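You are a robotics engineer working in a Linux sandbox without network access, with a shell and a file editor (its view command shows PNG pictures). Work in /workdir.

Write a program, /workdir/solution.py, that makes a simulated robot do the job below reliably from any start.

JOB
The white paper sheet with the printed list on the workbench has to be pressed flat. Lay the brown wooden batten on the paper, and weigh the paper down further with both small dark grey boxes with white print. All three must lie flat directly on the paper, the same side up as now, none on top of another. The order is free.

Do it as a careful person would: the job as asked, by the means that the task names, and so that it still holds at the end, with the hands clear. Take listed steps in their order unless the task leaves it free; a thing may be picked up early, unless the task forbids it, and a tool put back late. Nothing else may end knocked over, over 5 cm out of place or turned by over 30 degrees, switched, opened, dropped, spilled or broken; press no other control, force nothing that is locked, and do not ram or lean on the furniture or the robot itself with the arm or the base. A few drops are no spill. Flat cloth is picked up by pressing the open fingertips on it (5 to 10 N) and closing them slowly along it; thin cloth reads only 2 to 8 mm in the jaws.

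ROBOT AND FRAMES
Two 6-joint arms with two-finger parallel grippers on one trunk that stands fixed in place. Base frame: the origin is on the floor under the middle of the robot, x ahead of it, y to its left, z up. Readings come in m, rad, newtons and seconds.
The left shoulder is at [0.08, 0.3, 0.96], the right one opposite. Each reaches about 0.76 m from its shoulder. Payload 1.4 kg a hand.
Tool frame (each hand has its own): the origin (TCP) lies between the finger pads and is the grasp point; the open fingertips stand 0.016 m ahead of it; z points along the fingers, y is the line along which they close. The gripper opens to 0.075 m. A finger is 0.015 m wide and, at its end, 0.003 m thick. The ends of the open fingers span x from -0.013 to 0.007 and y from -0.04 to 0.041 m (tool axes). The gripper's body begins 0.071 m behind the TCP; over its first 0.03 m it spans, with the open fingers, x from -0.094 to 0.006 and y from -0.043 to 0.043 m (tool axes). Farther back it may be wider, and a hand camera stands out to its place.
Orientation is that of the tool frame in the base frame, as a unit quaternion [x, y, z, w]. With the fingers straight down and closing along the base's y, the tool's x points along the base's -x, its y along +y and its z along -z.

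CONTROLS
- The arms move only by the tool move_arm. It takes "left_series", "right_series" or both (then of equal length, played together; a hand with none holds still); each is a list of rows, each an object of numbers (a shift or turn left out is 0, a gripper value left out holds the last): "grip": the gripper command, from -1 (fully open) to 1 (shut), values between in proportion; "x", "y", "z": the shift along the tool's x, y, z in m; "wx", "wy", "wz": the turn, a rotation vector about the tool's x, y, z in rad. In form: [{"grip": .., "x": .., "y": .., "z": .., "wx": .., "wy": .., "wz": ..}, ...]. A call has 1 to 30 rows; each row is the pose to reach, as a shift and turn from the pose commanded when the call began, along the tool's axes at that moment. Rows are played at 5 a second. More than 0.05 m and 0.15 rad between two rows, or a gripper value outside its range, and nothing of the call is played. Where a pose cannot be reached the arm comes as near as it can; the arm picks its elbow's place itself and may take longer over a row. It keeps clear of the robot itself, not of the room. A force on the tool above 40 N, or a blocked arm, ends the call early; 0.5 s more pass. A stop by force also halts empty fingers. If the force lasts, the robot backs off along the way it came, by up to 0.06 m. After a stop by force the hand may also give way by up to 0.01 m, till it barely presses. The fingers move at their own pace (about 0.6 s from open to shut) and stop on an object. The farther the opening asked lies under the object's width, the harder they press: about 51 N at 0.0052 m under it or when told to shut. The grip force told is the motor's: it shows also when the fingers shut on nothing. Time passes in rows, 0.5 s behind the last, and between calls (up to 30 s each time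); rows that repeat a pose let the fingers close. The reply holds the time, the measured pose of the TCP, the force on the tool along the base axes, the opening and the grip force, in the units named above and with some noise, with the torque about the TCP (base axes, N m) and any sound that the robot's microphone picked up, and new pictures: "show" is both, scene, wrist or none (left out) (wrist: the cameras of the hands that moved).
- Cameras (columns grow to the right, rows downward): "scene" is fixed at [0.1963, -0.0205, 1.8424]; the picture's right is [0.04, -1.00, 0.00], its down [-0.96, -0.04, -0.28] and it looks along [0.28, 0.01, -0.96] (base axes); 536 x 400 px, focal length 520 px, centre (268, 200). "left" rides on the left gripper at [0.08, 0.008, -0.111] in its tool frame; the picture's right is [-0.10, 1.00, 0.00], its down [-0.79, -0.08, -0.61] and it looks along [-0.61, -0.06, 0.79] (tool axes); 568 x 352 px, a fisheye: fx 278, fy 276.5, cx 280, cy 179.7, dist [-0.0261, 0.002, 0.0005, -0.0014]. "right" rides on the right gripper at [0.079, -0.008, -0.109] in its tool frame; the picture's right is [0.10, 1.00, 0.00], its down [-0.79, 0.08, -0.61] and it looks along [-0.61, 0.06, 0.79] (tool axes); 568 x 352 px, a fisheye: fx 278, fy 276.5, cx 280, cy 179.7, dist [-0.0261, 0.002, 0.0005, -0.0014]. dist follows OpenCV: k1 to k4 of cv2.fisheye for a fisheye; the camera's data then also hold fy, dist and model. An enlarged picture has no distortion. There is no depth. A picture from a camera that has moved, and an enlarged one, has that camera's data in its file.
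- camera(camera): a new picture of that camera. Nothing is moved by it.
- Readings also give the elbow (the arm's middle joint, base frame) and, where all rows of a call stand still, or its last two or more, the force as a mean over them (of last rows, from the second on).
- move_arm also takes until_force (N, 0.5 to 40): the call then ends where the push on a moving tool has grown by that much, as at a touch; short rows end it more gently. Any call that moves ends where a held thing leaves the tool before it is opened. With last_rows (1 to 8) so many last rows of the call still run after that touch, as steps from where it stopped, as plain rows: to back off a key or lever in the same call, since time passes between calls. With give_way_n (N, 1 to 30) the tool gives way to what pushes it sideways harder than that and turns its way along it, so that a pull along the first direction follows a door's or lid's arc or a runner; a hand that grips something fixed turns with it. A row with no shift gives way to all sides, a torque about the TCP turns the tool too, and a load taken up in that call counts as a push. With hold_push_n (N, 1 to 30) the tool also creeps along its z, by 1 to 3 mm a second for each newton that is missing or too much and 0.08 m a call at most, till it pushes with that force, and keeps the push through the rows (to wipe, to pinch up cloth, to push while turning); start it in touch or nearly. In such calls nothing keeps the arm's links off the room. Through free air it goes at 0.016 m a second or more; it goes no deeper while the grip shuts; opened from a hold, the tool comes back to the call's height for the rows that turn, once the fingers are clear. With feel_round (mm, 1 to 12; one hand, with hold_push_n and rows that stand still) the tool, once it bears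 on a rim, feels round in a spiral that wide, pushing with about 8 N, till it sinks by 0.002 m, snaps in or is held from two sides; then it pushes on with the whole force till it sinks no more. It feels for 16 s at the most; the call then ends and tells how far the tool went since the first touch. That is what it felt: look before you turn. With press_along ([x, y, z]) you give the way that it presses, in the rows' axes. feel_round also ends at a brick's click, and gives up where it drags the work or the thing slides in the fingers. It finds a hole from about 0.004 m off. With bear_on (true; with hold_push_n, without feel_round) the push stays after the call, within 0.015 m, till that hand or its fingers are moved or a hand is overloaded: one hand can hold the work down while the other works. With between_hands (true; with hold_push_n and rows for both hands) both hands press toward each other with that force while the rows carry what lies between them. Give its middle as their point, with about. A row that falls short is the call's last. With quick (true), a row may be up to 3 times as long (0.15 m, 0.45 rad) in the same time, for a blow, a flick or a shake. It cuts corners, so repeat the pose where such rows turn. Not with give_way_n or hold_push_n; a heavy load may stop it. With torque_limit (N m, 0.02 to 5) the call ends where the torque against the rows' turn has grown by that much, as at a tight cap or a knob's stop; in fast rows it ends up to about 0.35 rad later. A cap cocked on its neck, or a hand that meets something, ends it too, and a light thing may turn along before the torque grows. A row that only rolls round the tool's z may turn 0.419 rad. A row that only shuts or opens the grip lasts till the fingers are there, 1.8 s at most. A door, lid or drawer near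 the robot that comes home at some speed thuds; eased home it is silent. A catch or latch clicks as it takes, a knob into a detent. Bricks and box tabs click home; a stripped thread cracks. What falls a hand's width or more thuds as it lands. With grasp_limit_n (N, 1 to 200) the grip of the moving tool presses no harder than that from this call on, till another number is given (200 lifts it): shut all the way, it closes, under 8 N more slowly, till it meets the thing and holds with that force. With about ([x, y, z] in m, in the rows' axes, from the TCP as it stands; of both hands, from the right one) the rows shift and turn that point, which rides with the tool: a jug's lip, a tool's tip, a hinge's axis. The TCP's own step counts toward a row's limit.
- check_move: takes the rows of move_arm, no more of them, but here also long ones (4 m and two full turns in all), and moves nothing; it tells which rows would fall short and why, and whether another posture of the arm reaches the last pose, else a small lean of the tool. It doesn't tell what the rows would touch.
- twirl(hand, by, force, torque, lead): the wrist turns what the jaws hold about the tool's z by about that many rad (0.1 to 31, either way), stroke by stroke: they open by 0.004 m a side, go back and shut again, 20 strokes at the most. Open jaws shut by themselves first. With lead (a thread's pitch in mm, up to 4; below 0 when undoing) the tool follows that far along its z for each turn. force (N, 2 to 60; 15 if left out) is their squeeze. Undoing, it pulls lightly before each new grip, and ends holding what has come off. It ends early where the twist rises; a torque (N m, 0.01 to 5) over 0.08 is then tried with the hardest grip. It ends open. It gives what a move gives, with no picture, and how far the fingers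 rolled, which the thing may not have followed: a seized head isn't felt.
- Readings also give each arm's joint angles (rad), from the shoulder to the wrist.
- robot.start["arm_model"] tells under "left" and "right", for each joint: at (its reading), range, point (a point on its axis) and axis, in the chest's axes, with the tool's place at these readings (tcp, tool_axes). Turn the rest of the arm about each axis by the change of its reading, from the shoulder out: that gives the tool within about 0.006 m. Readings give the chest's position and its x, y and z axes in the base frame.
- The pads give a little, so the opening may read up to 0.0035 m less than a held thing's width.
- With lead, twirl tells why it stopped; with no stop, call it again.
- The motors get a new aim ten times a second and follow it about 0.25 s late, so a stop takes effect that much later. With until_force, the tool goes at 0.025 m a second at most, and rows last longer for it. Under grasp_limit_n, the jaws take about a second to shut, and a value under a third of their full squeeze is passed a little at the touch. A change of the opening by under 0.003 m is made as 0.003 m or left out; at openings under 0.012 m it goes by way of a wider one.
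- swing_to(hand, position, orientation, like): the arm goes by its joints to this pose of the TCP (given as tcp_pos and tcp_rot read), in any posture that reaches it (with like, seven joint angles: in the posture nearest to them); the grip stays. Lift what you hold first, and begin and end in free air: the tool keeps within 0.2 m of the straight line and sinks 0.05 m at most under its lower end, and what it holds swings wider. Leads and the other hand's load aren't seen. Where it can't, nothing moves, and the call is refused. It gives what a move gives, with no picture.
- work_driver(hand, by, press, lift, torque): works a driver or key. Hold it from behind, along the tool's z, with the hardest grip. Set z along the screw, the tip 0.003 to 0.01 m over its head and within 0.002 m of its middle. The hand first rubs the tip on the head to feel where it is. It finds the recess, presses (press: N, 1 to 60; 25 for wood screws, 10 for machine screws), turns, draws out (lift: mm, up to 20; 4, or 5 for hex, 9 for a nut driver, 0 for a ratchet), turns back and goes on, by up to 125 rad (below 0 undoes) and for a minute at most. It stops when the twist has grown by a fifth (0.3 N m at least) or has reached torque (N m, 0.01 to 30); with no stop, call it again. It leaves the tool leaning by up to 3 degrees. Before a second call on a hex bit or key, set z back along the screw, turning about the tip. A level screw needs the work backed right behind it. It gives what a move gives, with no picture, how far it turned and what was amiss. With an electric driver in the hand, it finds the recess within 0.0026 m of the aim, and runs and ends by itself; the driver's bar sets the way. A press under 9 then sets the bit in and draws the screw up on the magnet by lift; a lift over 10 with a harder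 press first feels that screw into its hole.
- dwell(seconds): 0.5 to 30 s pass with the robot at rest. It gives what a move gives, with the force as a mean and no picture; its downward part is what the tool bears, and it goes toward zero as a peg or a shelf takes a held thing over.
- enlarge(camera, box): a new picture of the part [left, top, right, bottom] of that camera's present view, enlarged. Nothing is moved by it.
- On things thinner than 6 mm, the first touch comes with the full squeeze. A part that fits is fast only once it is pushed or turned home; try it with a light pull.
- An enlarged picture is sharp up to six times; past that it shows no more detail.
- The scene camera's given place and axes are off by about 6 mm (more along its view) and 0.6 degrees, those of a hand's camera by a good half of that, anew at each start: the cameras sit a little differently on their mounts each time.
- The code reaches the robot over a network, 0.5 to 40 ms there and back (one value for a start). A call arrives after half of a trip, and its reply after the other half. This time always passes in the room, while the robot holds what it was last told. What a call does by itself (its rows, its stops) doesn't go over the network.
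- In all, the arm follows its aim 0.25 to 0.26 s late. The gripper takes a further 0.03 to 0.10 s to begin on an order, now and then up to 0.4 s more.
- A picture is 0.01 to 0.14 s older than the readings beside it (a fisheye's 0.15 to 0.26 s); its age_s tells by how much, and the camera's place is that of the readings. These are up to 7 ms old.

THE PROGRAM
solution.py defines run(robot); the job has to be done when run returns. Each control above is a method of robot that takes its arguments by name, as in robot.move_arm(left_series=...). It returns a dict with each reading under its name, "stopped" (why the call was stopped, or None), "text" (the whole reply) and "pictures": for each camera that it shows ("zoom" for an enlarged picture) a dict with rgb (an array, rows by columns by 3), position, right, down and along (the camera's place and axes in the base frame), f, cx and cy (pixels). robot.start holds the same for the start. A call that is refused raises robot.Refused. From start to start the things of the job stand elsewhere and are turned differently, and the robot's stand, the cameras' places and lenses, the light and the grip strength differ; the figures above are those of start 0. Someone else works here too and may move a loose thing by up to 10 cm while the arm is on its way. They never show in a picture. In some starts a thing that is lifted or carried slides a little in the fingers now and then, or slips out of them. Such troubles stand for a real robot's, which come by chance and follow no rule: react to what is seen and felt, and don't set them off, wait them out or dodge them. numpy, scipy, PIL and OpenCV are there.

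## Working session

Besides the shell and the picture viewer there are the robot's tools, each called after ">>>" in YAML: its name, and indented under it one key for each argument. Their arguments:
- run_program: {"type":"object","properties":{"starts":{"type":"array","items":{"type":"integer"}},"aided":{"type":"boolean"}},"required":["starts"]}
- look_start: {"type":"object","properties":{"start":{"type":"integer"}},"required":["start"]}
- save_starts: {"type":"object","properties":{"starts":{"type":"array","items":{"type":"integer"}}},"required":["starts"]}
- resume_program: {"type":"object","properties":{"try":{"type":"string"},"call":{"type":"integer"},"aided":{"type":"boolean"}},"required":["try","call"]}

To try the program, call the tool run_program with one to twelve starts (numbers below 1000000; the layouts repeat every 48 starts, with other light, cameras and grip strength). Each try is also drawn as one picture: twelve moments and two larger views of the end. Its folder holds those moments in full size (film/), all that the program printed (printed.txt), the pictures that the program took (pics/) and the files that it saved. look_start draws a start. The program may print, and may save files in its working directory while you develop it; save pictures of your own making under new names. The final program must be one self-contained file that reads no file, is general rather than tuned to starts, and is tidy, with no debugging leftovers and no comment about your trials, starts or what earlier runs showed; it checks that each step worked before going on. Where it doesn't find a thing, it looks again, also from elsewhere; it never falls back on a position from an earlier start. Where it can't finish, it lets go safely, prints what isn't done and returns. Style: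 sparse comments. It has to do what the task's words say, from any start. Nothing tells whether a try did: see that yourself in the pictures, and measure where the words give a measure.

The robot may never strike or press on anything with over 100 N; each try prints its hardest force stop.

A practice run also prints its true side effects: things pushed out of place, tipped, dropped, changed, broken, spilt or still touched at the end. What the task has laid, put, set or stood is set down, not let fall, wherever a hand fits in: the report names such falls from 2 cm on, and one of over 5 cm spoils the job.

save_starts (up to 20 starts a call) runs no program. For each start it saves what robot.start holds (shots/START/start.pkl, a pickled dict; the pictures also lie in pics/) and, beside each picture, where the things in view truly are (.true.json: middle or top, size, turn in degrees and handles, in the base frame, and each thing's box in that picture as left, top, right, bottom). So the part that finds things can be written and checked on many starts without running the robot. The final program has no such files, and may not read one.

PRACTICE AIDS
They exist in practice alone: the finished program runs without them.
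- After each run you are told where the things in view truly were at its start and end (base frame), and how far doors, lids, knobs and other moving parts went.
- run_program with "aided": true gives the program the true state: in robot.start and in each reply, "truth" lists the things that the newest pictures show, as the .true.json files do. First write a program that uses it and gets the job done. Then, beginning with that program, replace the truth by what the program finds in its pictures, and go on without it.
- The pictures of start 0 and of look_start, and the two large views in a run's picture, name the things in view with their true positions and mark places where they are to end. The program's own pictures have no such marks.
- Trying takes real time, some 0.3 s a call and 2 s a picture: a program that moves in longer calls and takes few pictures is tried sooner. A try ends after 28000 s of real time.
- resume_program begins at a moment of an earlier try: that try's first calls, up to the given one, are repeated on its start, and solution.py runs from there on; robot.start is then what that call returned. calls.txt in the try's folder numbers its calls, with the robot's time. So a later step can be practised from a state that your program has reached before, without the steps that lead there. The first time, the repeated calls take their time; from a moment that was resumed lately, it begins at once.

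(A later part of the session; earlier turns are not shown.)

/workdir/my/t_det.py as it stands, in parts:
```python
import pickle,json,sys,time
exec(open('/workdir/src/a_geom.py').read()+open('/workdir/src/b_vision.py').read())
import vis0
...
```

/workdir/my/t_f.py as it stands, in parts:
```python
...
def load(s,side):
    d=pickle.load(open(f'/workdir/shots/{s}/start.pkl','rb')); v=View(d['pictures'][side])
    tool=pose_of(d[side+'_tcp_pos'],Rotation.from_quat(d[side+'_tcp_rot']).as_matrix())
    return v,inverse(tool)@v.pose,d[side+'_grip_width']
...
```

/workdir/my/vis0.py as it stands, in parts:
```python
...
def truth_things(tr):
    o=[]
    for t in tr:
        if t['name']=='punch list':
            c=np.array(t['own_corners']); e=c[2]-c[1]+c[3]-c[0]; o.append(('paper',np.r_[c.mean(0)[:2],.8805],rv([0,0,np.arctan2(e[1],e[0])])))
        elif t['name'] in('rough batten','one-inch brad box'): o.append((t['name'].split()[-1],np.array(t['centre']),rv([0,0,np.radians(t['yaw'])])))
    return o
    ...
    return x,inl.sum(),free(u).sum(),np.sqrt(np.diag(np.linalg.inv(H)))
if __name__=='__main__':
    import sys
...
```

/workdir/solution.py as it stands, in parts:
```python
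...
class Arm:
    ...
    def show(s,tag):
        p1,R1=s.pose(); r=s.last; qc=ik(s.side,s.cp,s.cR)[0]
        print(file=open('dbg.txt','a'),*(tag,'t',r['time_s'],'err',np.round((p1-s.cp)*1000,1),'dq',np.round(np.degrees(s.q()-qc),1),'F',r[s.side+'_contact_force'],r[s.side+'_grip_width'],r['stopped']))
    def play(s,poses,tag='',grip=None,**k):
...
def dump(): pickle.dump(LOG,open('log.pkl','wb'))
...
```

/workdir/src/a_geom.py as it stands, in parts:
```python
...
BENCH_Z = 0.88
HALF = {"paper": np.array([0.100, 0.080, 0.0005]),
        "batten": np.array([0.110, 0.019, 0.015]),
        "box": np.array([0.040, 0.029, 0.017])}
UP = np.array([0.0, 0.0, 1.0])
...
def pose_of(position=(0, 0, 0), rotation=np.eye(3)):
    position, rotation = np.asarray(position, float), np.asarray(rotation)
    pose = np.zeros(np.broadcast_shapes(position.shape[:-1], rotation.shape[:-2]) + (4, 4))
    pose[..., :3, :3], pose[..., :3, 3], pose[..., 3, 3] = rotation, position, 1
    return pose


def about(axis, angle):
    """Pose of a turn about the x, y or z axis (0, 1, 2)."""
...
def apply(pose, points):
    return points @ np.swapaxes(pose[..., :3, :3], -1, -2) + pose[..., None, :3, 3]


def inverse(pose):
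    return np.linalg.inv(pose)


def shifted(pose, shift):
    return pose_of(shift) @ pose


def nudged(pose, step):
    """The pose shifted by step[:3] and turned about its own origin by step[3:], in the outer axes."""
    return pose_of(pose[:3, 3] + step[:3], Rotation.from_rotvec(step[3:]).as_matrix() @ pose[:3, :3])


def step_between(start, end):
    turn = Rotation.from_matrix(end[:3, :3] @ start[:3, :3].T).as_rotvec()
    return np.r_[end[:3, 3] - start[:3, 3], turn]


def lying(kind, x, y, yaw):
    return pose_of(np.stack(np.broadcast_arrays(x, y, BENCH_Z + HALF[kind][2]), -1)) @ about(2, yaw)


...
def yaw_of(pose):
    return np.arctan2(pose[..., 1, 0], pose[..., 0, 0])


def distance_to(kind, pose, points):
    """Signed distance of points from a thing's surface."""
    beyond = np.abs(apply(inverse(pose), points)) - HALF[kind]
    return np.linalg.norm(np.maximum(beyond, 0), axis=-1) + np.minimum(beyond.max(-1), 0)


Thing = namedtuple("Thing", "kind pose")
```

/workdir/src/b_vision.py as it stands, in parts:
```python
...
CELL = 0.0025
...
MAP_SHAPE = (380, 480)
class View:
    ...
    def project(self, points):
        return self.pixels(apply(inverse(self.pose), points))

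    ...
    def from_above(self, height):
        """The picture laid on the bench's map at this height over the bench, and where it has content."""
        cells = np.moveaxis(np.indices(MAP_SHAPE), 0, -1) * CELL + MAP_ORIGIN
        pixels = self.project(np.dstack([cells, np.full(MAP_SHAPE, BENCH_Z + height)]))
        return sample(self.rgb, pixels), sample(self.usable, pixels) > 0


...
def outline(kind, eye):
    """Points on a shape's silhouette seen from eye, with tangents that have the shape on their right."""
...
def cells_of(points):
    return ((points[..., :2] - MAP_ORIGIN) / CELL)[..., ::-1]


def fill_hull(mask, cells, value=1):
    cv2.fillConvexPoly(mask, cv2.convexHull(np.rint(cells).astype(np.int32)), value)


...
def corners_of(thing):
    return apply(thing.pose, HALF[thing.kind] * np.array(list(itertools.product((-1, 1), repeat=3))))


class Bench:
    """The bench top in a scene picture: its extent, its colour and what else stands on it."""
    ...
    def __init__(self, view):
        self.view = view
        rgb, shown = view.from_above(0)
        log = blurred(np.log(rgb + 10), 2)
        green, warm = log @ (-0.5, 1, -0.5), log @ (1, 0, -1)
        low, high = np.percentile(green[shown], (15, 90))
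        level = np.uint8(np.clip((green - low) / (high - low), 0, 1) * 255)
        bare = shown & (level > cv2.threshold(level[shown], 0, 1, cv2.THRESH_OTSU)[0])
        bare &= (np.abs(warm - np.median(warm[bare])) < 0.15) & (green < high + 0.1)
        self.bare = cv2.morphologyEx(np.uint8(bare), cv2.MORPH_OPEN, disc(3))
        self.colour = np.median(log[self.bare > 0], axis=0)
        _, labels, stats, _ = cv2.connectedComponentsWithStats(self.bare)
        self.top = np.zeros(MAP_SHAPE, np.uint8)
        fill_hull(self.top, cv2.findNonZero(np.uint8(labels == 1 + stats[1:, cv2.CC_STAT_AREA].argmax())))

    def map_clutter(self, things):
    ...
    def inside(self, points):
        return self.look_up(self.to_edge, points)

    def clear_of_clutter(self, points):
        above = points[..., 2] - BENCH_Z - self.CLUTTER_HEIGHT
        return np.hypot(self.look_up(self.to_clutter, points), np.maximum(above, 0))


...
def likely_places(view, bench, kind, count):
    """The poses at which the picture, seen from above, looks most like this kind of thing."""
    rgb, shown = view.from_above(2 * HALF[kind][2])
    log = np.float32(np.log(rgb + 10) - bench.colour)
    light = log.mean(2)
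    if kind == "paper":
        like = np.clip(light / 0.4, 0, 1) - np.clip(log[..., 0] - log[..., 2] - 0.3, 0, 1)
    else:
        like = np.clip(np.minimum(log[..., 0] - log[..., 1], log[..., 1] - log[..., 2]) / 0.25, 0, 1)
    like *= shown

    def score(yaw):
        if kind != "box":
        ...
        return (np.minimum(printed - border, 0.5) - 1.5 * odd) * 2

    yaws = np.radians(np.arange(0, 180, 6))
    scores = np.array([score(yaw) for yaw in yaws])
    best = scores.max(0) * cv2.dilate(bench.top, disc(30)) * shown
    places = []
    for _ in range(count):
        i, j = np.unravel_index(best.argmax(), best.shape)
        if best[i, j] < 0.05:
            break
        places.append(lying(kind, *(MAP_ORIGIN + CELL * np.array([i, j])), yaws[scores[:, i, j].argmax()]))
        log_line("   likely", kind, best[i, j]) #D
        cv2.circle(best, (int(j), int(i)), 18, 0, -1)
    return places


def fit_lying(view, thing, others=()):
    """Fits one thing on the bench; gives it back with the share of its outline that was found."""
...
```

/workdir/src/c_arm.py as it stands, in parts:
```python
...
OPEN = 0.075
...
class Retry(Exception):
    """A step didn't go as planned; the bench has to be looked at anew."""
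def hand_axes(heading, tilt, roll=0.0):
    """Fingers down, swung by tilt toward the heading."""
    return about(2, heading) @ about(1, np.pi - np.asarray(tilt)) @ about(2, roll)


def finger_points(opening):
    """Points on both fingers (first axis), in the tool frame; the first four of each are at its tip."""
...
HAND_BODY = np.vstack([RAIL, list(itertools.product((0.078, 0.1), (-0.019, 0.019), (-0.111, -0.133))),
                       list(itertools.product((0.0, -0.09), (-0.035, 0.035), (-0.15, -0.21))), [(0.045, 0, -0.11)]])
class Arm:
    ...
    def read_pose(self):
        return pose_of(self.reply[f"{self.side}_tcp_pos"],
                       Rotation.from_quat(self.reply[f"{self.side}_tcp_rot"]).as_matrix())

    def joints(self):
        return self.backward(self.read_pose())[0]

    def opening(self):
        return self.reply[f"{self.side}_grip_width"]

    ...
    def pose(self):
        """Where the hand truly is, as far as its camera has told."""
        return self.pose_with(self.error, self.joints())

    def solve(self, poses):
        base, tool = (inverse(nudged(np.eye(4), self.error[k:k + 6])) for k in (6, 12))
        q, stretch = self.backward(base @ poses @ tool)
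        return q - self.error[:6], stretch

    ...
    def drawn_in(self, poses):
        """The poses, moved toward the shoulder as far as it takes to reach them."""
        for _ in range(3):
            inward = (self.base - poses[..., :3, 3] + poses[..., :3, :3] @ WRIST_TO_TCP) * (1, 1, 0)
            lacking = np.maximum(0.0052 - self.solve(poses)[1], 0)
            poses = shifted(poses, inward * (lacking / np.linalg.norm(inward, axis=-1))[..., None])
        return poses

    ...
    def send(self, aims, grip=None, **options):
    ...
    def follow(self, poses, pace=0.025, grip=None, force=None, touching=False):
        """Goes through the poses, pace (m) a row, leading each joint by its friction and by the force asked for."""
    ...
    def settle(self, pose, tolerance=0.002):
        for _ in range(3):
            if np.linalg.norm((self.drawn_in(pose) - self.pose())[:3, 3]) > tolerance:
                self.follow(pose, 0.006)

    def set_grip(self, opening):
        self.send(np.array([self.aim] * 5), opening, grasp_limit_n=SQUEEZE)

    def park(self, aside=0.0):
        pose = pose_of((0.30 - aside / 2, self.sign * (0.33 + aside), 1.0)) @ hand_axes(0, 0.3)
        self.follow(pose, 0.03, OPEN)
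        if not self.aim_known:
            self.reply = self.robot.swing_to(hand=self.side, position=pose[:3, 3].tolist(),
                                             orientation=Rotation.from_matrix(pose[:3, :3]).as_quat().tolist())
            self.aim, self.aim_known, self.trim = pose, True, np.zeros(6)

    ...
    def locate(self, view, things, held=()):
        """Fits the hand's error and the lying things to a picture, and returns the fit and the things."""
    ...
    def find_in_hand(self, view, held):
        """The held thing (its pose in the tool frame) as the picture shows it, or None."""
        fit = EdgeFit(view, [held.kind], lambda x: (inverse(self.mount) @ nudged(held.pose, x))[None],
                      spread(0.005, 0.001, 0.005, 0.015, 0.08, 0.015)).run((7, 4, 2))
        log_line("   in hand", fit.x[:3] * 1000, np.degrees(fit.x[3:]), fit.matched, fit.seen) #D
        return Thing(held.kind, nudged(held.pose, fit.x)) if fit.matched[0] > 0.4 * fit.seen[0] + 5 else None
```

```bash
cd /workdir; cat > src/d_plan.py <<'E'


# ---------------------------------------------------------------- planning

GRIP_HEIGHT = {"box": 0.024, "batten": 0.023}
GRIP_OFFSETS = {"box": (0.0, -0.010, -0.018), "batten": (0.0, -0.03, -0.055, 0.03, 0.055)}
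LIFT = 0.025
CLEAR_OF_TOP = 0.036
PUSH_HEIGHT = 0.009
RUN_UP = 0.012

# A carry's hold is the tool pose in the thing's frame; a shove's tools are the tool poses in that frame too.
Carry = namedtuple("Carry", "arm index hold target final")
Shove = namedtuple("Shove", "arm index tools pressing")


def holds_for(kind):
    """All level grasps across the thing's width, and how much each is disliked."""
    flip, tilt, offset = np.array(list(itertools.product(
        (0, np.pi), np.radians((-12, 3, 15, 25, 33, 39, 45, 50)), GRIP_OFFSETS[kind]))).T
    place = np.column_stack([offset, 0 * offset, 0 * offset + GRIP_HEIGHT[kind] - HALF[kind][2]])
    dislike = 0.25 * (tilt / np.radians(50)) ** 4 + 0.25 * (offset / GRIP_OFFSETS[kind][-1]) ** 2
    return about(2, flip) @ pose_of(place) @ hand_axes(0, tilt), dislike


def backed_off(tools, height):
    """The tool poses drawn back along the fingers till they are that much higher."""
    return shifted(tools, tools[..., :3, 2] * height / tools[..., 2:3, 2])


def rim_of(kind):
    """Points along the lower edges of a thing."""
    a, b, c = HALF[kind]
    along, across = np.linspace(-a, a, int(a / 0.008) + 1), np.linspace(-b, b, int(b / 0.008) + 1)
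    return np.array([(x, y, -c) for x in along for y in (-b, b)] + [(x, y, -c) for x in (-a, a) for y in across[1:-1]])


def release_opening(kind):
    return min(OPEN, 2 * HALF[kind][1] + 0.014)


def on_paper(thing, paper):
    beyond = np.abs(apply(inverse(paper.pose), corners_of(thing))[:, :2]).max(0) - HALF["paper"][:2]
    return beyond[0] < (0.022 if thing.kind == "batten" else 0.002) and beyond[1] < 0.002


def shove_options(thing):
    """Ways to slide a thing with the shut fingertips, by pushing a side or by pressing on the top.

    Returns the touched points and pushed faces' inward normals (zero on top), and the poses the thing goes through.
    """
    half, touches = HALF[thing.kind][:2], []
    for axis, sign, side in itertools.product((0, 1), (-1, 1), (-1, 0, 1)):
        normal, point = -sign * np.eye(2)[axis], side * (half - np.maximum(0.011, 0.2 * half))
        point[axis] = sign * half[axis]
        touches.append((point, normal))
    tops = ((0, 0), (0.018, 0), (-0.018, 0), (0, 0.01), (0, -0.01)) if thing.kind == "box" else \
        itertools.product((-0.085, 0, 0.085), (-0.006, 0.006))
    touches += [(point, (0, 0)) for point in tops]
    lengths = np.array([0.025, 0.045, 0.07, 0.1])
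    point, normal, angle, length = map(np.array, zip(*(
        (*touch, angle, length) for touch in touches for angle in np.radians(range(0, 360, 15)) for length in lengths)))
    pressing, way = ~normal.any(1), np.column_stack([np.cos(angle), np.sin(angle)])
    lever = np.column_stack([-point[:, 1], point[:, 0]])
    inertia = (half ** 2).sum() * np.where(pressing & (thing.kind == "box"), 8, 1) + (point ** 2).sum(1)
    force = way - lever * ((lever * way).sum(1) / inertia)[:, None]
    grips = (force * normal).sum(1) > 0.92 * np.linalg.norm(force, axis=1)
    stands = (np.abs(0.75 * point + 0.02 * way) < 0.93 * half).all(1)

    touch, yaw, poses, steps = point.copy(), np.zeros(len(point)), [], 10
    for _ in range(steps + 1):
        poses.append(pose_of(np.pad(touch, ((0, 0), (0, 1)))) @ about(2, yaw) @ pose_of(np.pad(-point, ((0, 0), (0, 1)))))
        heading = angle + np.where(pressing, 0, yaw)
        touch = touch + np.column_stack([np.cos(heading), np.sin(heading)]) * (length / steps)[:, None]
        yaw = yaw + (lever[:, 0] * np.cos(heading - yaw) + lever[:, 1] * np.sin(heading - yaw)) / inertia * length / steps
    chosen = np.where(pressing, stands, grips) & (np.abs(yaw) < 0.85)
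    return point[chosen], normal[chosen], thing.pose @ np.stack(poses, 1)[chosen]


class Planner:
    """Chooses the next move. Efforts under 1 stand for grasps that can be made."""

    def __init__(self, arms, bench, paper, things):
        self.arms, self.bench, self.paper, self.things = arms, bench, paper, things
        self.random = np.random.default_rng(int(arms[0].reply["time_s"] + arms[1].reply["time_s"]))

    def others(self, index, things=None):
        return [thing for other, thing in enumerate(things or self.things) if other != index]

    def room(self, points, obstacles):
        gaps = [distance_to(thing.kind, thing.pose, points) for thing in obstacles]
        return np.min([self.bench.clear_of_clutter(points), *gaps], axis=(0, -1))

    def hand_room(self, tools, opening, obstacles):
        fingers, body = apply(tools, np.vstack(finger_points(opening))), apply(tools, HAND_BODY)
        return np.min([self.room(fingers, obstacles) - 0.005, self.room(body, obstacles) - 0.008,
                       body[..., 2].min(-1) - BENCH_Z - 0.012], axis=0)

    def efforts(self, arm, kind, poses, obstacles, opening):
        """The effort of each grasp (last axis) on a thing at these poses."""
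        holds, dislike = holds_for(kind)
        tools = poses[..., None, :, :] @ holds
        away = backed_off(tools, CLEAR_OF_TOP)
        margin = np.min([arm.slack(stage) for stage in (tools, shifted(tools, UP * LIFT), away)], axis=0)
        near = margin > -0.03
        room = np.minimum(*(self.hand_room(stage[near], opening, obstacles) for stage in (tools, away)))
        margin[near] = np.where(room < 0, np.minimum(margin[near], 0) + np.maximum(room, -0.02), margin[near])
        return dislike + 15 * (0.03 - np.minimum(margin, 0.03)) + (margin < 0.003) + 10 * np.maximum(-margin, 0)

    def places(self, kind, side, end):
        """Poses on the paper: the batten along one long edge, the boxes in the corners at the other."""
        if kind == "batten":
            u, v, yaw = 0, side * 0.051, np.array([0, np.pi])
        else:
            yaw = np.radians(np.arange(0, 360, 15))
            extent = np.abs(about(2, yaw)[:, :2, :2]) @ HALF[kind][:2]
            u, v = end * (0.090 - extent[:, 0]), -side * (0.068 - extent[:, 1])
        return pose_of(self.paper.pose[:3, 3] * (1, 1, 0)) @ about(2, yaw_of(self.paper.pose)) @ lying(kind, u, v, yaw)

    def placing(self, kind, places, obstacles):
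        """The effort by arm, place and grasp."""
        askew = 0.15 * np.abs(np.sin(2 * (yaw_of(places) - yaw_of(self.paper.pose))))
        askew += 9 * (self.room(apply(places, rim_of(kind)), obstacles) < 0.010)
        return np.array([self.efforts(arm, kind, places, obstacles, release_opening(kind)) + askew[:, None]
                         for arm in self.arms])

    def remaining(self, kind, poses, placing, obstacles):
        """Roughly how many more moves it takes before a thing at these poses can be carried to its place."""
        picking = np.array([self.efforts(arm, kind, poses, obstacles, OPEN) for arm in self.arms])
        best = placing.min(1)[:, None]
        direct = np.where(best < 1, picking + 0.5 * best, 99).min((0, 2))
        return np.minimum(direct, picking.min((0, 2)) + 1.3 + 0.5 * best.min()) + 99 * (best.min() >= 1)

    def first_steps(self):
        """Which thing to take next and where to, best first, judged by whole orders of laying."""
        indices, steps = range(len(self.things)), {}
        due = {index for index in indices if not on_paper(self.things[index], self.paper)}
        orders = [order for count in indices for order in itertools.permutations(indices, count + 1) if due <= set(order)]
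        for side, end in itertools.product((-1, 1), repeat=2):
            after = {(): (0, self.things)}
            for order in orders:
                for count, index in enumerate(order):
                    total, things = after[order[:count]]
                    if order[:count + 1] in after:
                        continue
                    kind, obstacles = things[index].kind, self.others(index, things)
                    places = self.places(kind, side, end * (-1) ** index)
                    placing = self.placing(kind, places, obstacles)
                    cost = 1 + self.remaining(kind, things[index].pose[None], placing, obstacles)[0]
                    laid = Thing(kind, places[placing.min((0, 2)).argmin()])
                    after[order[:count + 1]] = (total + cost * (1 - 0.1 * count),
                                                [laid if other == index else things[other] for other in indices])
                key = order[0], side, end * (-1) ** order[0] * (self.things[order[0]].kind == "box")
                steps[key] = min(steps.get(key, 999), after[order][0])
        log_line("  steps", sorted((round(float(v), 2), k) for k, v in steps.items())[:5]) #D
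        return sorted(steps, key=steps.get)

    def carry_path(self, arm, kind, hold, start, end, obstacles):
        """Tool poses that take a lifted thing over the bench, as low as the way allows; None if there are none."""
        share = np.linspace(0, 1, 25)
        turn = (yaw_of(end) - yaw_of(start) + np.pi) % (2 * np.pi) - np.pi
        line = end[:3, 3] - start[:3, 3]
        across, rim = np.cross(UP, line) / (np.linalg.norm(line) + 0.01), rim_of(kind)
        for height, bow, timing, swept in itertools.product((LIFT, 0.055, 0.072), (0, 0.04, -0.04, 0.08, -0.08),
                                                            (1, 0.5, 2.5), (turn, turn - 2 * np.pi * np.sign(turn))):
            x, y, _ = (start[:3, 3] + np.outer(share, line) + np.outer(bow * np.sin(np.pi * share), across)).T
            flat = lying(kind, x, y, yaw_of(start) + swept * share ** timing)
            rise = np.linspace(LIFT, height, 4)
            poses = shifted(flat[np.r_[[0] * 4, :25, [24] * 4]], np.outer(np.r_[rise, [height] * 25, rise[::-1]], UP))
            tools = arm.drawn_in(poses @ hold)
            if arm.slack(tools).min() < -0.002 or np.abs(np.diff(arm.solve(tools)[0], axis=0)).max() > 0.7:
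                continue
            poses = tools @ inverse(hold)
            room = np.minimum(self.room(apply(poses, rim), obstacles) - 0.014,
                              self.hand_room(tools, 2 * HALF[kind][1], obstacles) - 0.004)
            over = self.bench.inside(poses[:, :3, 3]) - 0.03
            if all(gap.min() >= min(0, gap[0], gap[-1]) - 0.001 for gap in (room, over)):
                return tools
        return None

    def best_carry(self, index, targets, costs, final):
        """The cheapest carry that has a free way; costs go by arm, target and grasp."""
        thing, holds = self.things[index], holds_for(self.things[index].kind)[0]
        for rank in np.argsort(costs, axis=None)[:12]:
            arm, target, hold = np.unravel_index(rank, costs.shape)
            if costs[arm, target, hold] < 50 and self.carry_path(self.arms[arm], thing.kind, holds[hold], thing.pose,
                                                                 targets[target], self.others(index)) is not None:
                return costs[arm, target, hold], Carry(self.arms[arm], index, holds[hold], targets[target], final)
        return np.inf, None

    def best_relay(self, index, picking, placing):
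        """A carry to a free spot from where the thing is easier to take on."""
        kind, obstacles = self.things[index].kind, self.others(index)
        spots = lying(kind, *self.random.uniform((0.36, -0.3, -np.pi), (0.72, 0.3, np.pi), (3000, 3)).T)
        rims = apply(spots, rim_of(kind))
        spots = spots[(self.bench.inside(rims).min(1) > 0.012) & (self.room(rims, obstacles) > 0.02)][:500]
        setting = np.array([self.efforts(arm, kind, spots, obstacles, release_opening(kind)) for arm in self.arms])
        costs = np.where((setting < 1) & (picking < 1), 0.5 * (setting + picking), 99)
        costs += (self.remaining(kind, spots, placing, obstacles) + 0.6 +
                  np.linalg.norm((spots - self.things[index].pose)[:, :2, 3], axis=1))[:, None]
        return self.best_carry(index, spots, costs, False) if len(spots) else (np.inf, None)

    def shove_tools(self, thing, point, normal, poses, obstacles):
        """The arm and the tool poses for one shove, from the run-up on; None if no hand can make it."""
        touched, pressing = apply(poses, np.r_[point, 0][None])[:, 0], not normal.any()
        inward = poses[:, :3, :2] @ normal
        touched = np.vstack([touched[0] - RUN_UP * inward[0], touched])
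        touched[:, 2] = BENCH_Z + (2 * HALF[thing.kind][2] if pressing else PUSH_HEIGHT)
        leans = [(tilt, 0) for tilt in ((25, 35, 45, 54) if pressing else (36, 43, 49))]
        leans += [(tilt, roll) for tilt in (55, 62, 68) for roll in (-100, 100) if pressing]
        swing, tilt, roll = np.radians([(swing, *lean) for swing in range(-45, 46, 15) for lean in leans]).T
        found = []
        for arm in self.arms:
            heading = np.arctan2(*(touched.mean(0) - arm.base)[1::-1]) + swing
            axes = hand_axes(heading, tilt, roll)
            tips = apply(axes, np.vstack(finger_points(0)[:, :4]))
            tip = tips[np.arange(len(axes)), tips[..., 2].argmin(1)] if pressing else \
                np.column_stack([tips[:, [2, 6], :2].mean(1), tips[..., 2].min(1)])
            tools = shifted(axes[:, None], touched - tip[:, None])
            ends = backed_off(tools[:, [0, -1]], 0.01 if pressing else CLEAR_OF_TOP)
            slack = arm.slack(np.concatenate([tools, ends], 1)).min(1)
            facing = (np.column_stack([np.cos(heading), np.sin(heading)]) @ inward[:, :2].T).min(1)
            cost = 15 * (0.03 - np.minimum(slack, 0.03)) + 0.2 * (tilt / 0.9) ** 4 + 0.2 * swing ** 2
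            for option in np.flatnonzero((slack > 0.003) & (pressing | (facing > 0.3))):
                if self.hand_room(np.vstack([tools[option], ends[option]]), 0, obstacles).min() > 0:
                    found.append((cost[option], arm, tools[option]))
        return min(found, key=lambda entry: entry[0], default=None)

    def best_shove(self, index, placing):
        thing, obstacles = self.things[index], [*self.others(index), self.paper]
        points, normals, paths = shove_options(thing)
        rims = apply(paths, rim_of(thing.kind))
        gaps = np.stack([self.room(rims, obstacles) - 0.014, self.bench.inside(rims).min(-1) - 0.02])
        free = (gaps.min(2) >= np.minimum(gaps[..., 0], 0) - 0.001).all(0)
        if distance_to("paper", self.paper.pose, rims[0, 0]).min() < 0.003 or not free.any():
            return np.inf, None
        points, normals, paths = points[free], normals[free], paths[free]
        travel = np.linalg.norm(np.diff(apply(paths, np.pad(points, ((0, 0), (0, 1)))[:, None, None]), axis=1), axis=-1)
        costs = self.remaining(thing.kind, paths[:, -1], placing, self.others(index)) + 0.7 + 3 * travel.sum((1, 2))
        costs += 0.1 * ~normals.any(1)
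        best = np.inf, None
        for option in np.argsort(costs):
            if costs[option] >= best[0]:
                break
            found = self.shove_tools(thing, points[option], normals[option], paths[option], obstacles)
            if found and costs[option] + found[0] < best[0]:
                best = costs[option] + found[0], Shove(found[1], index, inverse(thing.pose) @ found[2],
                                                       not normals[option].any())
                log_shove(paths[option], points[option]) #D
        return best

    def next_move(self):
        fallback = np.inf, None
        for index, side, end in self.first_steps()[:6]:
            thing, obstacles = self.things[index], self.others(index)
            places = self.places(thing.kind, side, end)
            placing = self.placing(thing.kind, places, obstacles)
            picking = np.array([self.efforts(arm, thing.kind, thing.pose[None], obstacles, OPEN) for arm in self.arms])
            _, move = self.best_carry(index, places, np.where((picking < 1) & (placing < 1), picking + placing, 99), True)
            if move:
                return move
            options = [self.best_shove(index, placing)]
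            if picking.min() < 1:
                options.append(self.best_relay(index, picking, placing))
            cost, move = min(options, key=lambda option: option[0])
            gain = self.remaining(thing.kind, thing.pose[None], placing, obstacles)[0] + 1.2 - cost
            log_line("  prep", index, side, end, [round(float(o[0]), 2) for o in options], "gain", gain) #D
            if gain > 0.2:
                return move
            fallback = min(fallback, (-gain, move), key=lambda option: option[0])
        return fallback[1]
E
cat > my/lib.py <<'E'
import pickle,json,sys,time,os,re
def log_line(*a):
    if VERB: print(*a)
def log_move(*a): pass
def log_fit(*a): pass
LAST={}
def log_shove(path,point): LAST['path']=path
VERB=False
exec(''.join(open('/workdir/src/'+f).read() for f in('a_geom.py','b_vision.py','c_arm.py','d_plan.py')))
import vis0
np.set_printoptions(suppress=True,linewidth=200,precision=2)
def truth_list(tr): return [Thing(k,pose_of(c,R)) for k,c,R in vis0.truth_things(tr)]
def truth(s): return truth_list(json.load(open(f'/workdir/shots/{s}/pics/000_scene.true.json'))['things'])
class Fake:
    def __init__(s,n): s.start=pickle.load(open(f'/workdir/shots/{n}/start.pkl','rb'))
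def true_bench(s,T):
    js=json.load(open(f'/workdir/shots/{s}/pics/000_scene.true.json'))['things']
    B=Bench(View(Fake(s).start['pictures']['scene'])); B.map_clutter(T)
    m=np.zeros(MAP_SHAPE,np.uint8)
    for t in js:
        if t['name']=='battery charger':
            P=pose_of(t['centre'])@about(2,np.radians(t['yaw'])); fill_hull(m,cells_of(apply(P,(np.array(t['size'])/2+.002)*np.array(list(itertools.product((-1,1),repeat=3))))))
    B.to_clutter=cv2.distanceTransform(1-m,cv2.DIST_L2,5)*CELL
    return B
E
cat > my/t_plan.py <<'E'
import lib
from lib import *
def draw(B,paper,things,im=None,col=(255,255,255)):
    if im is None:
        im=np.dstack([B.top*60]*3).astype(np.uint8); im[B.to_clutter==0]=(120,0,120)
        cv2.polylines(im,[cv2.convexHull(np.int32(cells_of(corners_of(paper))))],True,(200,200,200))
    for t in things: cv2.polylines(im,[cv2.convexHull(np.int32(cells_of(corners_of(t))))],True,col)
    return im
def sim(s,seed=0,noise=0.):
    rng=np.random.default_rng(seed); r=Fake(s); T=truth(s); B=true_bench(s,T); arms=[Arm(r,'left'),Arm(r,'right')]
    paper=[t for t in T if t.kind=='paper'][0]; things=[t for t in T if t.kind=='box']+[t for t in T if t.kind=='batten']
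    if noise:
        for a in arms: a.error[6:8]=rng.normal(size=2)*noise
    out=[]; im=draw(B,paper,things,col=(0,0,255)); t0=time.time()
    for k in range(14):
        if all(on_paper(t,paper) for t in things): break
        P=Planner(arms,B,paper,things); P.random=rng; m=P.next_move()
        if m is None: out.append('NONE'); break
        th=things[m.index]
        if isinstance(m,Carry):
            path=P.carry_path(m.arm,th.kind,m.hold,th.pose,m.target,P.others(m.index)); hgt=(path@inverse(m.hold))[:,2,3].max()-th.pose[2,3]
            new=m.target; out.append(f"{'C' if m.final else 'RELAY'}{m.index}{m.arm.side[0]}{np.degrees(np.arccos(-m.hold[2,2])):.0f}"+('^' if hgt>.03 else '')); col=(0,255,0) if m.final else (255,255,0)
        else:
            new=LAST['path'][-1]; tl=th.pose@m.tools; out.append(f"{'DRAG' if m.pressing else 'PUSH'}{m.index}{m.arm.side[0]}{np.degrees(np.arccos(-tl[0,2,2])):.0f}"); col=(0,255,255)
            cv2.polylines(im,[np.int32(cells_of(apply(tl,np.array([[0,0,.016]]))[:,0]))],False,(255,128,0),2)
        things[m.index]=Thing(th.kind,new); draw(B,paper,[things[m.index]],im,col)
    else: out.append('LOOP')
    print(s,' '.join(out),f'{time.time()-t0:.0f}s',flush=True)
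    im=np.ascontiguousarray(im[50:300,90:410][::-1,::-1]); cv2.putText(im,str(s),(5,20),0,.7,(0,255,255),1); return im
if __name__=='__main__':
    lib.VERB=os.environ.get('V')
    ims=[sim(int(s),noise=float(os.environ.get('N',0))) for s in sys.argv[2:]]
    while len(ims)%5: ims.append(ims[0]*0)
    cv2.imwrite(sys.argv[1],np.vstack([np.hstack(ims[i:i+5]) for i in range(0,len(ims),5)]))
E
cd my; export OMP_NUM_THREADS=1 OPENBLAS_NUM_THREADS=1; V=1 python3 t_plan.py t.png 0 1 2
```

```text
  steps [(6.27, (2, 1, 0)), (6.34, (1, -1, 1)), (6.34, (1, 1, 1)), (6.36, (1, -1, -1)), (6.43, (1, 1, -1))]
  steps [(5.83, (1, 1, 1)), (5.93, (1, 1, -1)), (6.13, (0, 1, -1)), (6.2, (2, 1, 0)), (7.4, (0, 1, 1))]
  steps [(4.52, (0, 1, -1)), (5.07, (2, 1, 0)), (5.09, (1, 1, 1)), (5.19, (1, 1, -1)), (109.33, (0, 1, 1))]
  prep 0 1 -1 [1.54] gain 3.1806398702522363
  steps [(1.53, (0, 1, -1)), (2.38, (2, 1, 0)), (2.4, (1, 1, 1)), (2.43, (1, 1, -1)), (106.21, (0, 1, 1))]
0 C2r33 C1r50 PUSH0r36 C0r50 8s
  steps [(3.16, (1, -1, 1)), (3.17, (2, -1, 0)), (3.27, (2, 1, 0)), (3.28, (1, 1, 1)), (3.3, (1, 1, -1))]
  steps [(2.39, (2, -1, 0)), (2.74, (0, -1, -1)), (3.16, (1, -1, 1)), (3.28, (1, 1, 1)), (3.3, (1, 1, -1))]
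  steps [(1.47, (0, -1, -1)), (2.32, (2, -1, 0)), (2.34, (1, -1, 1)), (2.51, (1, -1, -1)), (106.14, (0, 1, -1))]
1 C1l25 C2r33 C0r50^ 6s
  steps [(3.7, (1, -1, 1)), (3.72, (1, 1, 1)), (3.73, (2, -1, 0)), (3.75, (2, 1, 0)), (3.81, (1, 1, -1))]
  steps [(3.01, (2, -1, 0)), (3.06, (0, -1, -1)), (3.7, (1, -1, 1)), (3.72, (1, 1, 1)), (3.81, (1, 1, -1))]
  steps [(1.84, (0, -1, -1)), (2.66, (1, -1, 1)), (2.68, (2, -1, 0)), (2.84, (1, -1, -1)), (106.48, (0, -1, 1))]
2 C1l15 C2r45 C0r50^ 6s
```

```bash
cd /workdir/my; export OMP_NUM_THREADS=1 OPENBLAS_NUM_THREADS=1; python3 t_plan.py p0.png $(seq 0 23) > p0.txt 2>&1 & python3 t_plan.py p1.png $(seq 24 47) > p1.txt 2>&1; wait; cat p0.txt p1.txt
```

```text
0 C2r33 C1r50 PUSH0r36 C0r50 8s
1 C1l25 C2r33 C0r50^ 6s
2 C1l15 C2r45 C0r50^ 6s
3 C2r39 C1r50 DRAG0r54 C0r45 8s
4 C2r25 C1l45 DRAG0r45 C0r33^ 9s
5 C0r39 PUSH1l36 C1l33 DRAG2l45 C2r50 12s
6 C0r25 C1l15 C2r50 7s
7 C2r39 PUSH1l36 C1l50 PUSH0r49 DRAG0r54 C0r50^ 13s
8 C1l15 C2r45 DRAG0r45 C0r33^ 9s
9 C1l45 C2r45 C0r50^ 6s
10 C2r15 C1l33 DRAG0r54 DRAG0r35 C0r33 12s
11 C1l33^ C2l33^ DRAG0r54 C0r39 10s
12 C0r50^ C0l45 C2r50 C2l45 C2l45 C2l45 C2l45 C2l45 C2l45 C2l45 C2l45 C2l45 C2l45 C2l45 LOOP 23s
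13 C2r25 C1r50^ PUSH0r36 C0r50^ 9s
14 C2r15 C1l25 C0r33^ 6s
15 C1l15 C0r45 C2r39 6s
16 C2r39 DRAG0r55 C0r45^ DRAG1l55 C1l45 10s
17 C2r25 C1l15 C0r50^ 6s
18 C0r25 C2r45^ C1r50^ 6s
19 C2r45 C0r50^ DRAG1l45 C1r50^ 8s
20 C1l25 C2r33 C0r45^ 6s
21 C1l15 C2r15 PUSH0r36 C0r50^ 8s
22 C0r25 C1l25 DRAG2r45 C2r45 8s
23 C1l25 C2r39 C0r50^ 6s
24 C1l15 C0r39 DRAG2l45 RELAY2l45 C2r33^ 16s
25 C0r25 DRAG2r45 C2r39 DRAG1l35 C1l25 10s
26 C2r45 DRAG1l35 C1r45 DRAG0r54 C0r50 12s
27 C1l39 C2r45^ C0r50 6s
28 C1l33 C2r33 DRAG0r35 C0r12^ 10s
29 C2r15 C0r45^ C1l15 6s
30 C1l33 C2r39 DRAG0r54 C0r39^ 10s
31 C1l33 C0r45^ C2r39 5s
32 C2r39 C1r50 C0r33^ 6s
33 C1l15 C2r25 DRAG0r55 DRAG0r45 C0r33^ 12s
34 C1l25 C2r33 C0r39^ 6s
35 C1l39 C2r45 DRAG0r35 C0r12^ 9s
36 C0r45 C0r45 C0r45 C0r45 C0r45 C0r45 C0r45 C0r45 C0r45 C0r45 C0r45 C0r45 C0r45 C0r45 LOOP 12s
37 PUSH1l36 C1l33 DRAG2r54 C2r50 DRAG0r54 C0r45^ 13s
38 C0r15 C1l39 DRAG2r54 DRAG2r35 C2r33 10s
39 C2l45 C0r50 C0l39 C0l33 C0l33 C0l33 C0l33 C0l33 C0l33 C0l33 C0l33 C0l33 C0l33 C0l33 LOOP 23s
40 C1l25 C0r39 C2r45 6s
41 C1l25^ C0r39 C2r45^ 5s
42 C1l15 C2r33 DRAG0r55 C0l50^ 7s
43 C2r15 C0r25^ C1l45 5s
44 C0r50^ DRAG1l35 C1l33 DRAG2r35 C2r33 11s
45 DRAG2l45 C2l39 DRAG0r35 C0l50^ C2l39 C2l39 C2l39 C2l39 C2l39 C2l39 C2l39 C2l39 C2l39 C2l39 LOOP 30s
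46 C2r50 C1l50 DRAG0r54 C0r39 8s
47 C0r25 C1l39 C2r50 5s
```

```bash
cd /workdir; python3 - <<'E'
s=open('src/b_vision.py').read()
s=s.replace("        self.view = view\n        rgb, shown = view.from_above(0)","        self.view = view\n        rgb, shown = view.from_above(0)")
s=s.replace("        self.colour = np.median(log[self.bare > 0], axis=0)\n","")
s=s.replace('''    log = np.float32(np.log(rgb + 10) - bench.colour)
''','''    log, bare = np.log(rgb + 10), shown & (bench.bare > 0)
    if not bare.any():
        return []
    log -= np.median(log[bare], axis=0)
''')
s=s.replace("if best[i, j] < 0.05:","if best[i, j] < 0.2:")
open('src/b_vision.py','w').write(s)
E
cat > src/e_job.py <<'E'


# ---------------------------------------------------------------- the job

WANTED = {"box": 2, "batten": 1, "paper": 1}
PRESS = 7.0
MOST_MOVES = 28


def line(start, end, count=5):
    step = step_between(start, end)
    return np.array([nudged(start, step * share) for share in np.linspace(0, 1, count + 1)[1:]])


class Job:
    def __init__(self, robot):
        self.robot = robot
        self.arms = [Arm(robot, side) for side in ("left", "right")]
        self.bench, self.paper, self.things = None, None, []
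        self.held = None

    def planner(self):
        return Planner(self.arms, self.bench, self.paper, self.things)

    def enlarged(self, view, things):
        pixels = view.project(np.vstack([corners_of(thing) for thing in things]))
        low = np.maximum(pixels.min(0) - 12, 0)
        high = np.minimum(pixels.max(0) + 12, view.usable.shape[::-1])
        return View(self.robot.enlarge(camera="scene", box=[int(edge) for edge in (*low, *high)])["pictures"]["zoom"])

    def lookout(self, arm, target):
        """Takes the hand to where its camera sees the bench around the target."""
        toward = target[:2] - arm.base[:2]
        heading, distance = np.arctan2(toward[1], toward[0]), np.linalg.norm(toward)
        spot = arm.base[:2] + toward / distance * np.clip(distance - 0.07, 0.33, 0.45)
        arm.follow(pose_of((*spot, BENCH_Z + 0.12)) @ hand_axes(heading, 0.35), 0.03)
        return arm.view()

    def views(self):
        """Pictures of the bench, from ever more places."""
        for aside in (0.0, 0.12):
            if aside:
                for arm in self.arms:
                    arm.park(aside)
            view = View(self.robot.camera(camera="scene")["pictures"]["scene"])
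            self.bench = Bench(view)
            yield view
        for arm, across in itertools.product(self.arms, (0.2, -0.1)):
            view = self.lookout(arm, np.array([0.6, arm.sign * across]))
            arm.park()
            yield view

    def survey(self):
        found = []

        def missing(kind):
            return WANTED[kind] - sum(thing.kind == kind for thing in found)

        for view in self.views():
            guesses = [Thing(kind, pose) for kind in WANTED if missing(kind)
                       for pose in likely_places(view, self.bench, kind, WANTED[kind] + (kind == "box"))]
            close = self.enlarged(view, guesses) if guesses and view.dist is None else view
            for guess in guesses:
                solid = [thing for thing in found if thing.kind != "paper"]
                if missing(guess.kind) and (guess.kind == "paper" or all(
                        distance_to(thing.kind, thing.pose, guess.pose[None, :3, 3]) > 0 for thing in solid)):
                    thing, share = fit_lying(close, guess, solid)
                    log_line("   fit", guess.kind, share) #D
                    if share > 0.3:
                        found.append(thing)
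            log_survey(self, close, found) #D
            if not any(map(missing, WANTED)):
                break
        self.bench.map_clutter(found)
        self.paper = next((thing for thing in found if thing.kind == "paper"), None)
        self.things = [thing for kind in ("box", "batten") for thing in found if thing.kind == kind]

    def look(self, arm, wanted, view=None):
        """Corrects the hand's pose and the things' from the hand camera; wanted (an index, -1 the paper) must show."""
        everything = [*self.things, self.paper]
        lying_ones = [index for index in range(len(everything)) if not self.held or index != self.held[0]]
        good, fit, seen = arm.locate(view or arm.view(), [everything[index] for index in lying_ones],
                                     self.held[1:] if self.held else ())
        if good and wanted is not None:
            slot = lying_ones.index(wanted % len(everything))
            good = fit.matched[slot] > 0.35 * fit.seen[slot] + 4
        if good:
            for index, thing in zip(lying_ones, seen):
                everything[index] = thing
            *self.things, self.paper = everything
        return good

    def approach(self, arm, index, tool):
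        """Brings the open hand over a thing and makes sure that the thing is there."""
        arm.follow(backed_off(self.things[index].pose @ tool, 0.07), 0.03, OPEN)
        if not self.look(arm, index):
            raise Retry("the thing is not where it was")

    def pick(self, arm, index, hold):
        kind = self.things[index].kind
        self.approach(arm, index, hold)
        for _ in range(3):
            grasp = self.things[index].pose @ hold
            if arm.slack(grasp) < -0.001:
                raise Retry("the thing is out of reach")
            arm.follow(line(arm.pose(), backed_off(grasp, CLEAR_OF_TOP)), 0.01)
            if not self.look(arm, index):
                raise Retry("the thing is not where it was")
            grasp = self.things[index].pose @ hold
            if abs((inverse(grasp) @ arm.pose())[1, 3]) < 0.003:
                break
        arm.follow(line(arm.pose(), grasp), 0.006)
        arm.settle(grasp)
        log_line("  at grasp", step_between(grasp, arm.pose()) * 1000) #D
        self.held = index, Thing(kind, inverse(arm.pose()) @ self.things[index].pose)
        arm.set_grip(0)
        self.held[1].pose[1, 3] = 0
        if abs(arm.opening() - 2 * HALF[kind][1]) > 0.006:
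            self.held = None
            raise Retry("the fingers missed the thing")
        arm.follow(line(arm.pose(), shifted(arm.pose(), UP * LIFT)), 0.006)

    def check_hold(self, arm, wanted=None):
        """Looks how the thing sits in the fingers now; returns the hold."""
        index, held = self.held
        if arm.opening() < 2 * HALF[held.kind][1] - 0.012:
            raise Retry("the thing slipped out")
        view = arm.view()
        self.held = index, arm.find_in_hand(view, held) or held
        if not self.look(arm, wanted, view) and wanted is not None:
            raise Retry("the paper is not where it was")
        return inverse(self.held[1].pose)

    def resting_tool(self, arm, target, planned):
        """The tool pose that has the held thing resting at the target, as level as the arm can hold it."""
        kind, pose = self.held[1]
        for share in (0, 0.33, 0.67, 1):
            tool = target @ inverse(pose)
            tool = nudged(tool, step_between(tool, target @ planned) * np.repeat((0, share), 3))
            corners = corners_of(Thing(kind, tool @ pose))
            tool = shifted(tool, np.r_[target[:2, 3] - corners[:, :2].mean(0), BENCH_Z + 0.001 - corners[:, 2].min()])
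            if arm.slack(tool) > -0.002 and apply(tool, HAND_BODY)[:, 2].min() > BENCH_Z + 0.008:
                break
        return tool

    def release(self, arm):
        arm.set_grip(release_opening(self.held[1].kind))
        self.held = None
        arm.follow(line(arm.pose(), backed_off(arm.pose(), CLEAR_OF_TOP + 0.006)), 0.007, touching=True)

    def place(self, arm, target, planned, final):
        index, kind = self.held[0], self.held[1].kind
        on_sheet = inverse(self.paper.pose) @ target
        hold = self.check_hold(arm)
        start, planner = arm.pose() @ inverse(hold), self.planner()
        for way in (hold, planned):
            path = planner.carry_path(arm, kind, way, start, self.paper.pose @ on_sheet, planner.others(index))
            if path is not None:
                break
        else:
            raise Retry("there is no way to the place")
        arm.follow(path, 0.015)
        for height in (0.012, 0.008, 0.008):
            self.check_hold(arm, -1 if final else None)
            tool = self.resting_tool(arm, self.paper.pose @ on_sheet, planned)
            miss = step_between(tool, arm.pose())
            log_line("  over place", miss[:3] * 1000, np.degrees(miss[3:])) #D
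            if np.linalg.norm(miss[:2]) < 0.004 and miss[2] < 0.016:
                break
            arm.follow(line(arm.pose(), shifted(tool, UP * height), 3), 0.006)
        arm.follow(line(arm.pose(), shifted(tool, -0.003 * UP)), 0.004, touching=True)
        log_line("  down", step_between(tool, arm.pose())[:3] * 1000) #D
        self.release(arm)

    def shove(self, arm, index, tools, pressing):
        self.approach(arm, index, tools[0])
        rise = 0.015 if pressing else CLEAR_OF_TOP
        arm.follow(line(arm.pose(), backed_off(self.things[index].pose @ tools[0], rise + 0.008)), 0.01)
        if not self.look(arm, index):
            raise Retry("the thing is not where it was")
        path = self.things[index].pose @ tools
        if arm.slack(path).min() < -0.002:
            raise Retry("the thing is out of reach")
        arm.follow(backed_off(path[0], rise), 0.008, 0)
        arm.set_grip(0)
        arm.follow(line(arm.pose(), path[0]), 0.006, touching=pressing)
        if pressing:
            way = np.diff(path[:, :3, 3], axis=0)
            way /= np.linalg.norm(way, axis=1, keepdims=True) + 1e-9
            arm.follow(line(arm.pose(), shifted(path[0], -0.003 * UP), 3), 0.001, touching=True,
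                       force=np.outer((0.3, 0.7, 1), -PRESS * UP))
            arm.follow(shifted(path[1:], -0.003 * UP), 0.004, force=PRESS * (0.6 * way - UP), touching=True)
            arm.follow(line(arm.pose(), backed_off(arm.pose(), 0.03)), 0.006, touching=True)
        else:
            arm.settle(path[0])
            arm.follow(path[1:], 0.004)
            clear = shifted(path[-1], (path[-3] - path[-1])[:3, 3] / np.linalg.norm((path[-3] - path[-1])[:3, 3]) * 0.006)
            arm.follow([clear, *line(clear, backed_off(clear, rise + 0.006))], 0.007)

    def make(self, move):
        if isinstance(move, Shove):
            self.shove(*move)
        else:
            self.pick(move.arm, move.index, move.hold)
            self.place(move.arm, move.target, move.hold, move.final)

    def withdraw(self, arm):
        """Sets down whatever the hand still holds and takes the hand off the bench."""
        if self.held and arm.opening() > 0.02:
            index, held = self.held
            origin = self.things[index].pose @ inverse(held.pose)
            high = 0.06 * UP * (np.linalg.norm((origin - arm.pose())[:2, 3]) > 0.02)
            above = shifted(origin, LIFT * UP + high)
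            arm.follow([shifted(arm.pose(), high), *line(shifted(arm.pose(), high), above, 10)], 0.015)
            arm.follow(line(arm.pose(), shifted(origin, -0.003 * UP)), 0.005, touching=True)
            self.release(arm)
        self.held = None
        height = arm.pose()[2, 3] - BENCH_Z
        if height < 0.085:
            arm.follow(line(arm.pose(), backed_off(arm.pose(), 0.09 - height)), 0.012,
                       None if arm.opening() < 0.02 else OPEN)
        arm.park()

    def undone(self):
        names = [thing.kind for thing in self.things if not on_paper(thing, self.paper)] if self.paper else ["paper"]
        for kind in ("box", "batten"):
            names += [f"{kind} (not found)"] * (WANTED[kind] - sum(thing.kind == kind for thing in self.things))
        return names

    def work(self):
        for arm in self.arms:
            arm.send(line(arm.aim, shifted(arm.aim, 0.1 * UP)), OPEN)
            arm.park()
        self.survey()
        if not self.paper:
            return
        for arm in self.arms:
            self.look(arm, None, self.lookout(arm, self.paper.pose[:3, 3]))
            arm.park()
        for _ in range(MOST_MOVES):
            if not self.paper or all(on_paper(thing, self.paper) for thing in self.things):
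                return
            move = self.planner().next_move()
            if not move:
                return
            log_plan(self, move) #D
            try:
                self.make(move)
            except Retry as reason:
                print(f"Looking again: {reason}.")
                log_line("RETRY", reason) #D
            self.withdraw(move.arm)
            self.survey()


def run(robot):
    robot = log_start(robot) #D
    job = Job(robot)
    job.work()
    undone = job.undone()
    print(f"Not on the paper: {', '.join(undone)}." if undone else "The batten and both boxes lie on the paper.")
    log_end() #D
E
cat > src/z_dev.py <<'E'


import pickle as _pickle, time as _time
np.set_printoptions(suppress=True, linewidth=220, precision=2)
DEV = {"n": 0, "log": [], "truth": None, "t": 0}


def log_line(*a):
    print(*a, file=open("dbg.txt", "a"))


class Spy:
    def __init__(self, robot):
        self._r = robot
        self.start, self.Refused = robot.start, robot.Refused

    def __getattr__(self, name):
        def call(**k):
            r = getattr(self._r, name)(**k)
            DEV["t"] = r.get("time_s", DEV["t"]); DEV["calls"] = DEV.get("calls", 0) + 1
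            if r.get("pictures"):
                DEV["log"].append((name, {a: b for a, b in r.items()}))
                DEV["truth"] = r.get("truth")
            return r
        return call


def log_start(robot):
    return Spy(robot)


def log_end():
    _pickle.dump(DEV["log"], open("log.pkl", "wb"))


def log_move(arm, pose, q):
    e = step_between(pose, arm.pose())
    log_line("     mv", DEV["calls"], DEV["t"], e[:3] * 1000, "dq", np.degrees(arm.joints() - q), "trim", np.degrees(arm.trim),
             "F", arm.reply[arm.side + "_contact_force"], arm.opening())


def _truth():
    return [(t["name"][-3:], t["centre"], t.get("yaw"), t.get("tilt")) for t in DEV["truth"] or [] if t["name"][-3:] in ("box", "ten", "ist")]


def _save(im, tag):
    DEV["n"] += 1
    cv2.putText(im, f"{DEV['n']} {tag} t={DEV['t']}", (4, 14), 0, .45, (0, 255, 255), 1)
    cv2.imwrite(f"v{DEV['n']:03d}.jpg", im)


def _draw(im, view, kind, pose, col):
    points = outline(kind, inverse(pose)[:3, 3])[0]
    for p in view.pixels(apply(pose, points)):
        if 0 <= p[0] < im.shape[1] and 0 <= p[1] < im.shape[0] and view.usable[int(p[1]), int(p[0])]:
            cv2.circle(im, tuple(np.int32(np.rint(p * 16))), 10, col, -1, 16, 4)


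def log_fit(arm, view, things, held, poses, fit, good):
    im = np.uint8(view.rgb[..., ::-1]).copy()
    for thing, pose in zip([*things, *held], poses):
        _draw(im, view, thing.kind, pose, (0, 255, 0) if good else (0, 0, 255))
    _save(im, arm.side)
    e = step_between(arm.read_pose(), arm.pose()); d = step_between(view.pose @ inverse(arm.mount), arm.pose())
    log_line(f"   look v{DEV['n']}", good, "err", e[:3] * 1000, np.degrees(e[3:]), "change", d[:3] * 1000, np.degrees(d[3:]), np.rint(fit.matched), np.rint(fit.seen))
    if DEV["truth"]: log_line("       truth", _truth())


def log_survey(job, view, found):
    im = np.uint8(view.rgb[..., ::-1]).copy()
    for thing in found:
        _draw(im, view, thing.kind, inverse(view.pose) @ thing.pose, (0, 255, 0))
    _save(im, "survey")
    log_line(f" survey v{DEV['n']}", [(t.kind, (t.pose[:2, 3] * 1000).round().tolist(), round(float(np.degrees(yaw_of(t.pose))), 1)) for t in found])
    if DEV["truth"]: log_line("       truth", _truth())


def log_shove(path, point):
    DEV["shove"] = path[-1], point


def log_plan(job, move):
    thing = job.things[move.index]
    if isinstance(move, Shove):
        end, point = DEV["shove"]; tool = move.tools[0]; tag = f"{'DRAG' if move.pressing else 'PUSH'} at {point * 1000}"
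    else:
        end, tool, tag = move.target, move.hold, ("CARRY" if move.final else "RELAY") + f" off {move.hold[:2, 3] * 1000}"
    log_line("PLAN", tag, thing.kind, move.index, move.arm.side, "tilt", round(float(np.degrees(np.arccos(-tool[2, 2])))), "from", thing.pose[:2, 3] * 1000,
             round(float(np.degrees(yaw_of(thing.pose)))), "to", end[:2, 3] * 1000, round(float(np.degrees(yaw_of(end)))), "call", DEV["calls"])
E
cat > my/build.py <<'E'
import sys,re
s=''.join(open('/workdir/src/'+f).read() for f in('a_geom.py','b_vision.py','c_arm.py','d_plan.py','e_job.py'))
if 'final' in sys.argv: s=''.join(l for l in s.splitlines(True) if not l.rstrip().endswith('#D'))
else: s+=open('/workdir/src/z_dev.py').read()
open('/workdir/solution.py','w').write(s); compile(s,'s','exec'); print(len(s.splitlines()),'lines')
E
python3 my/build.py
```

```text
1235 lines
```

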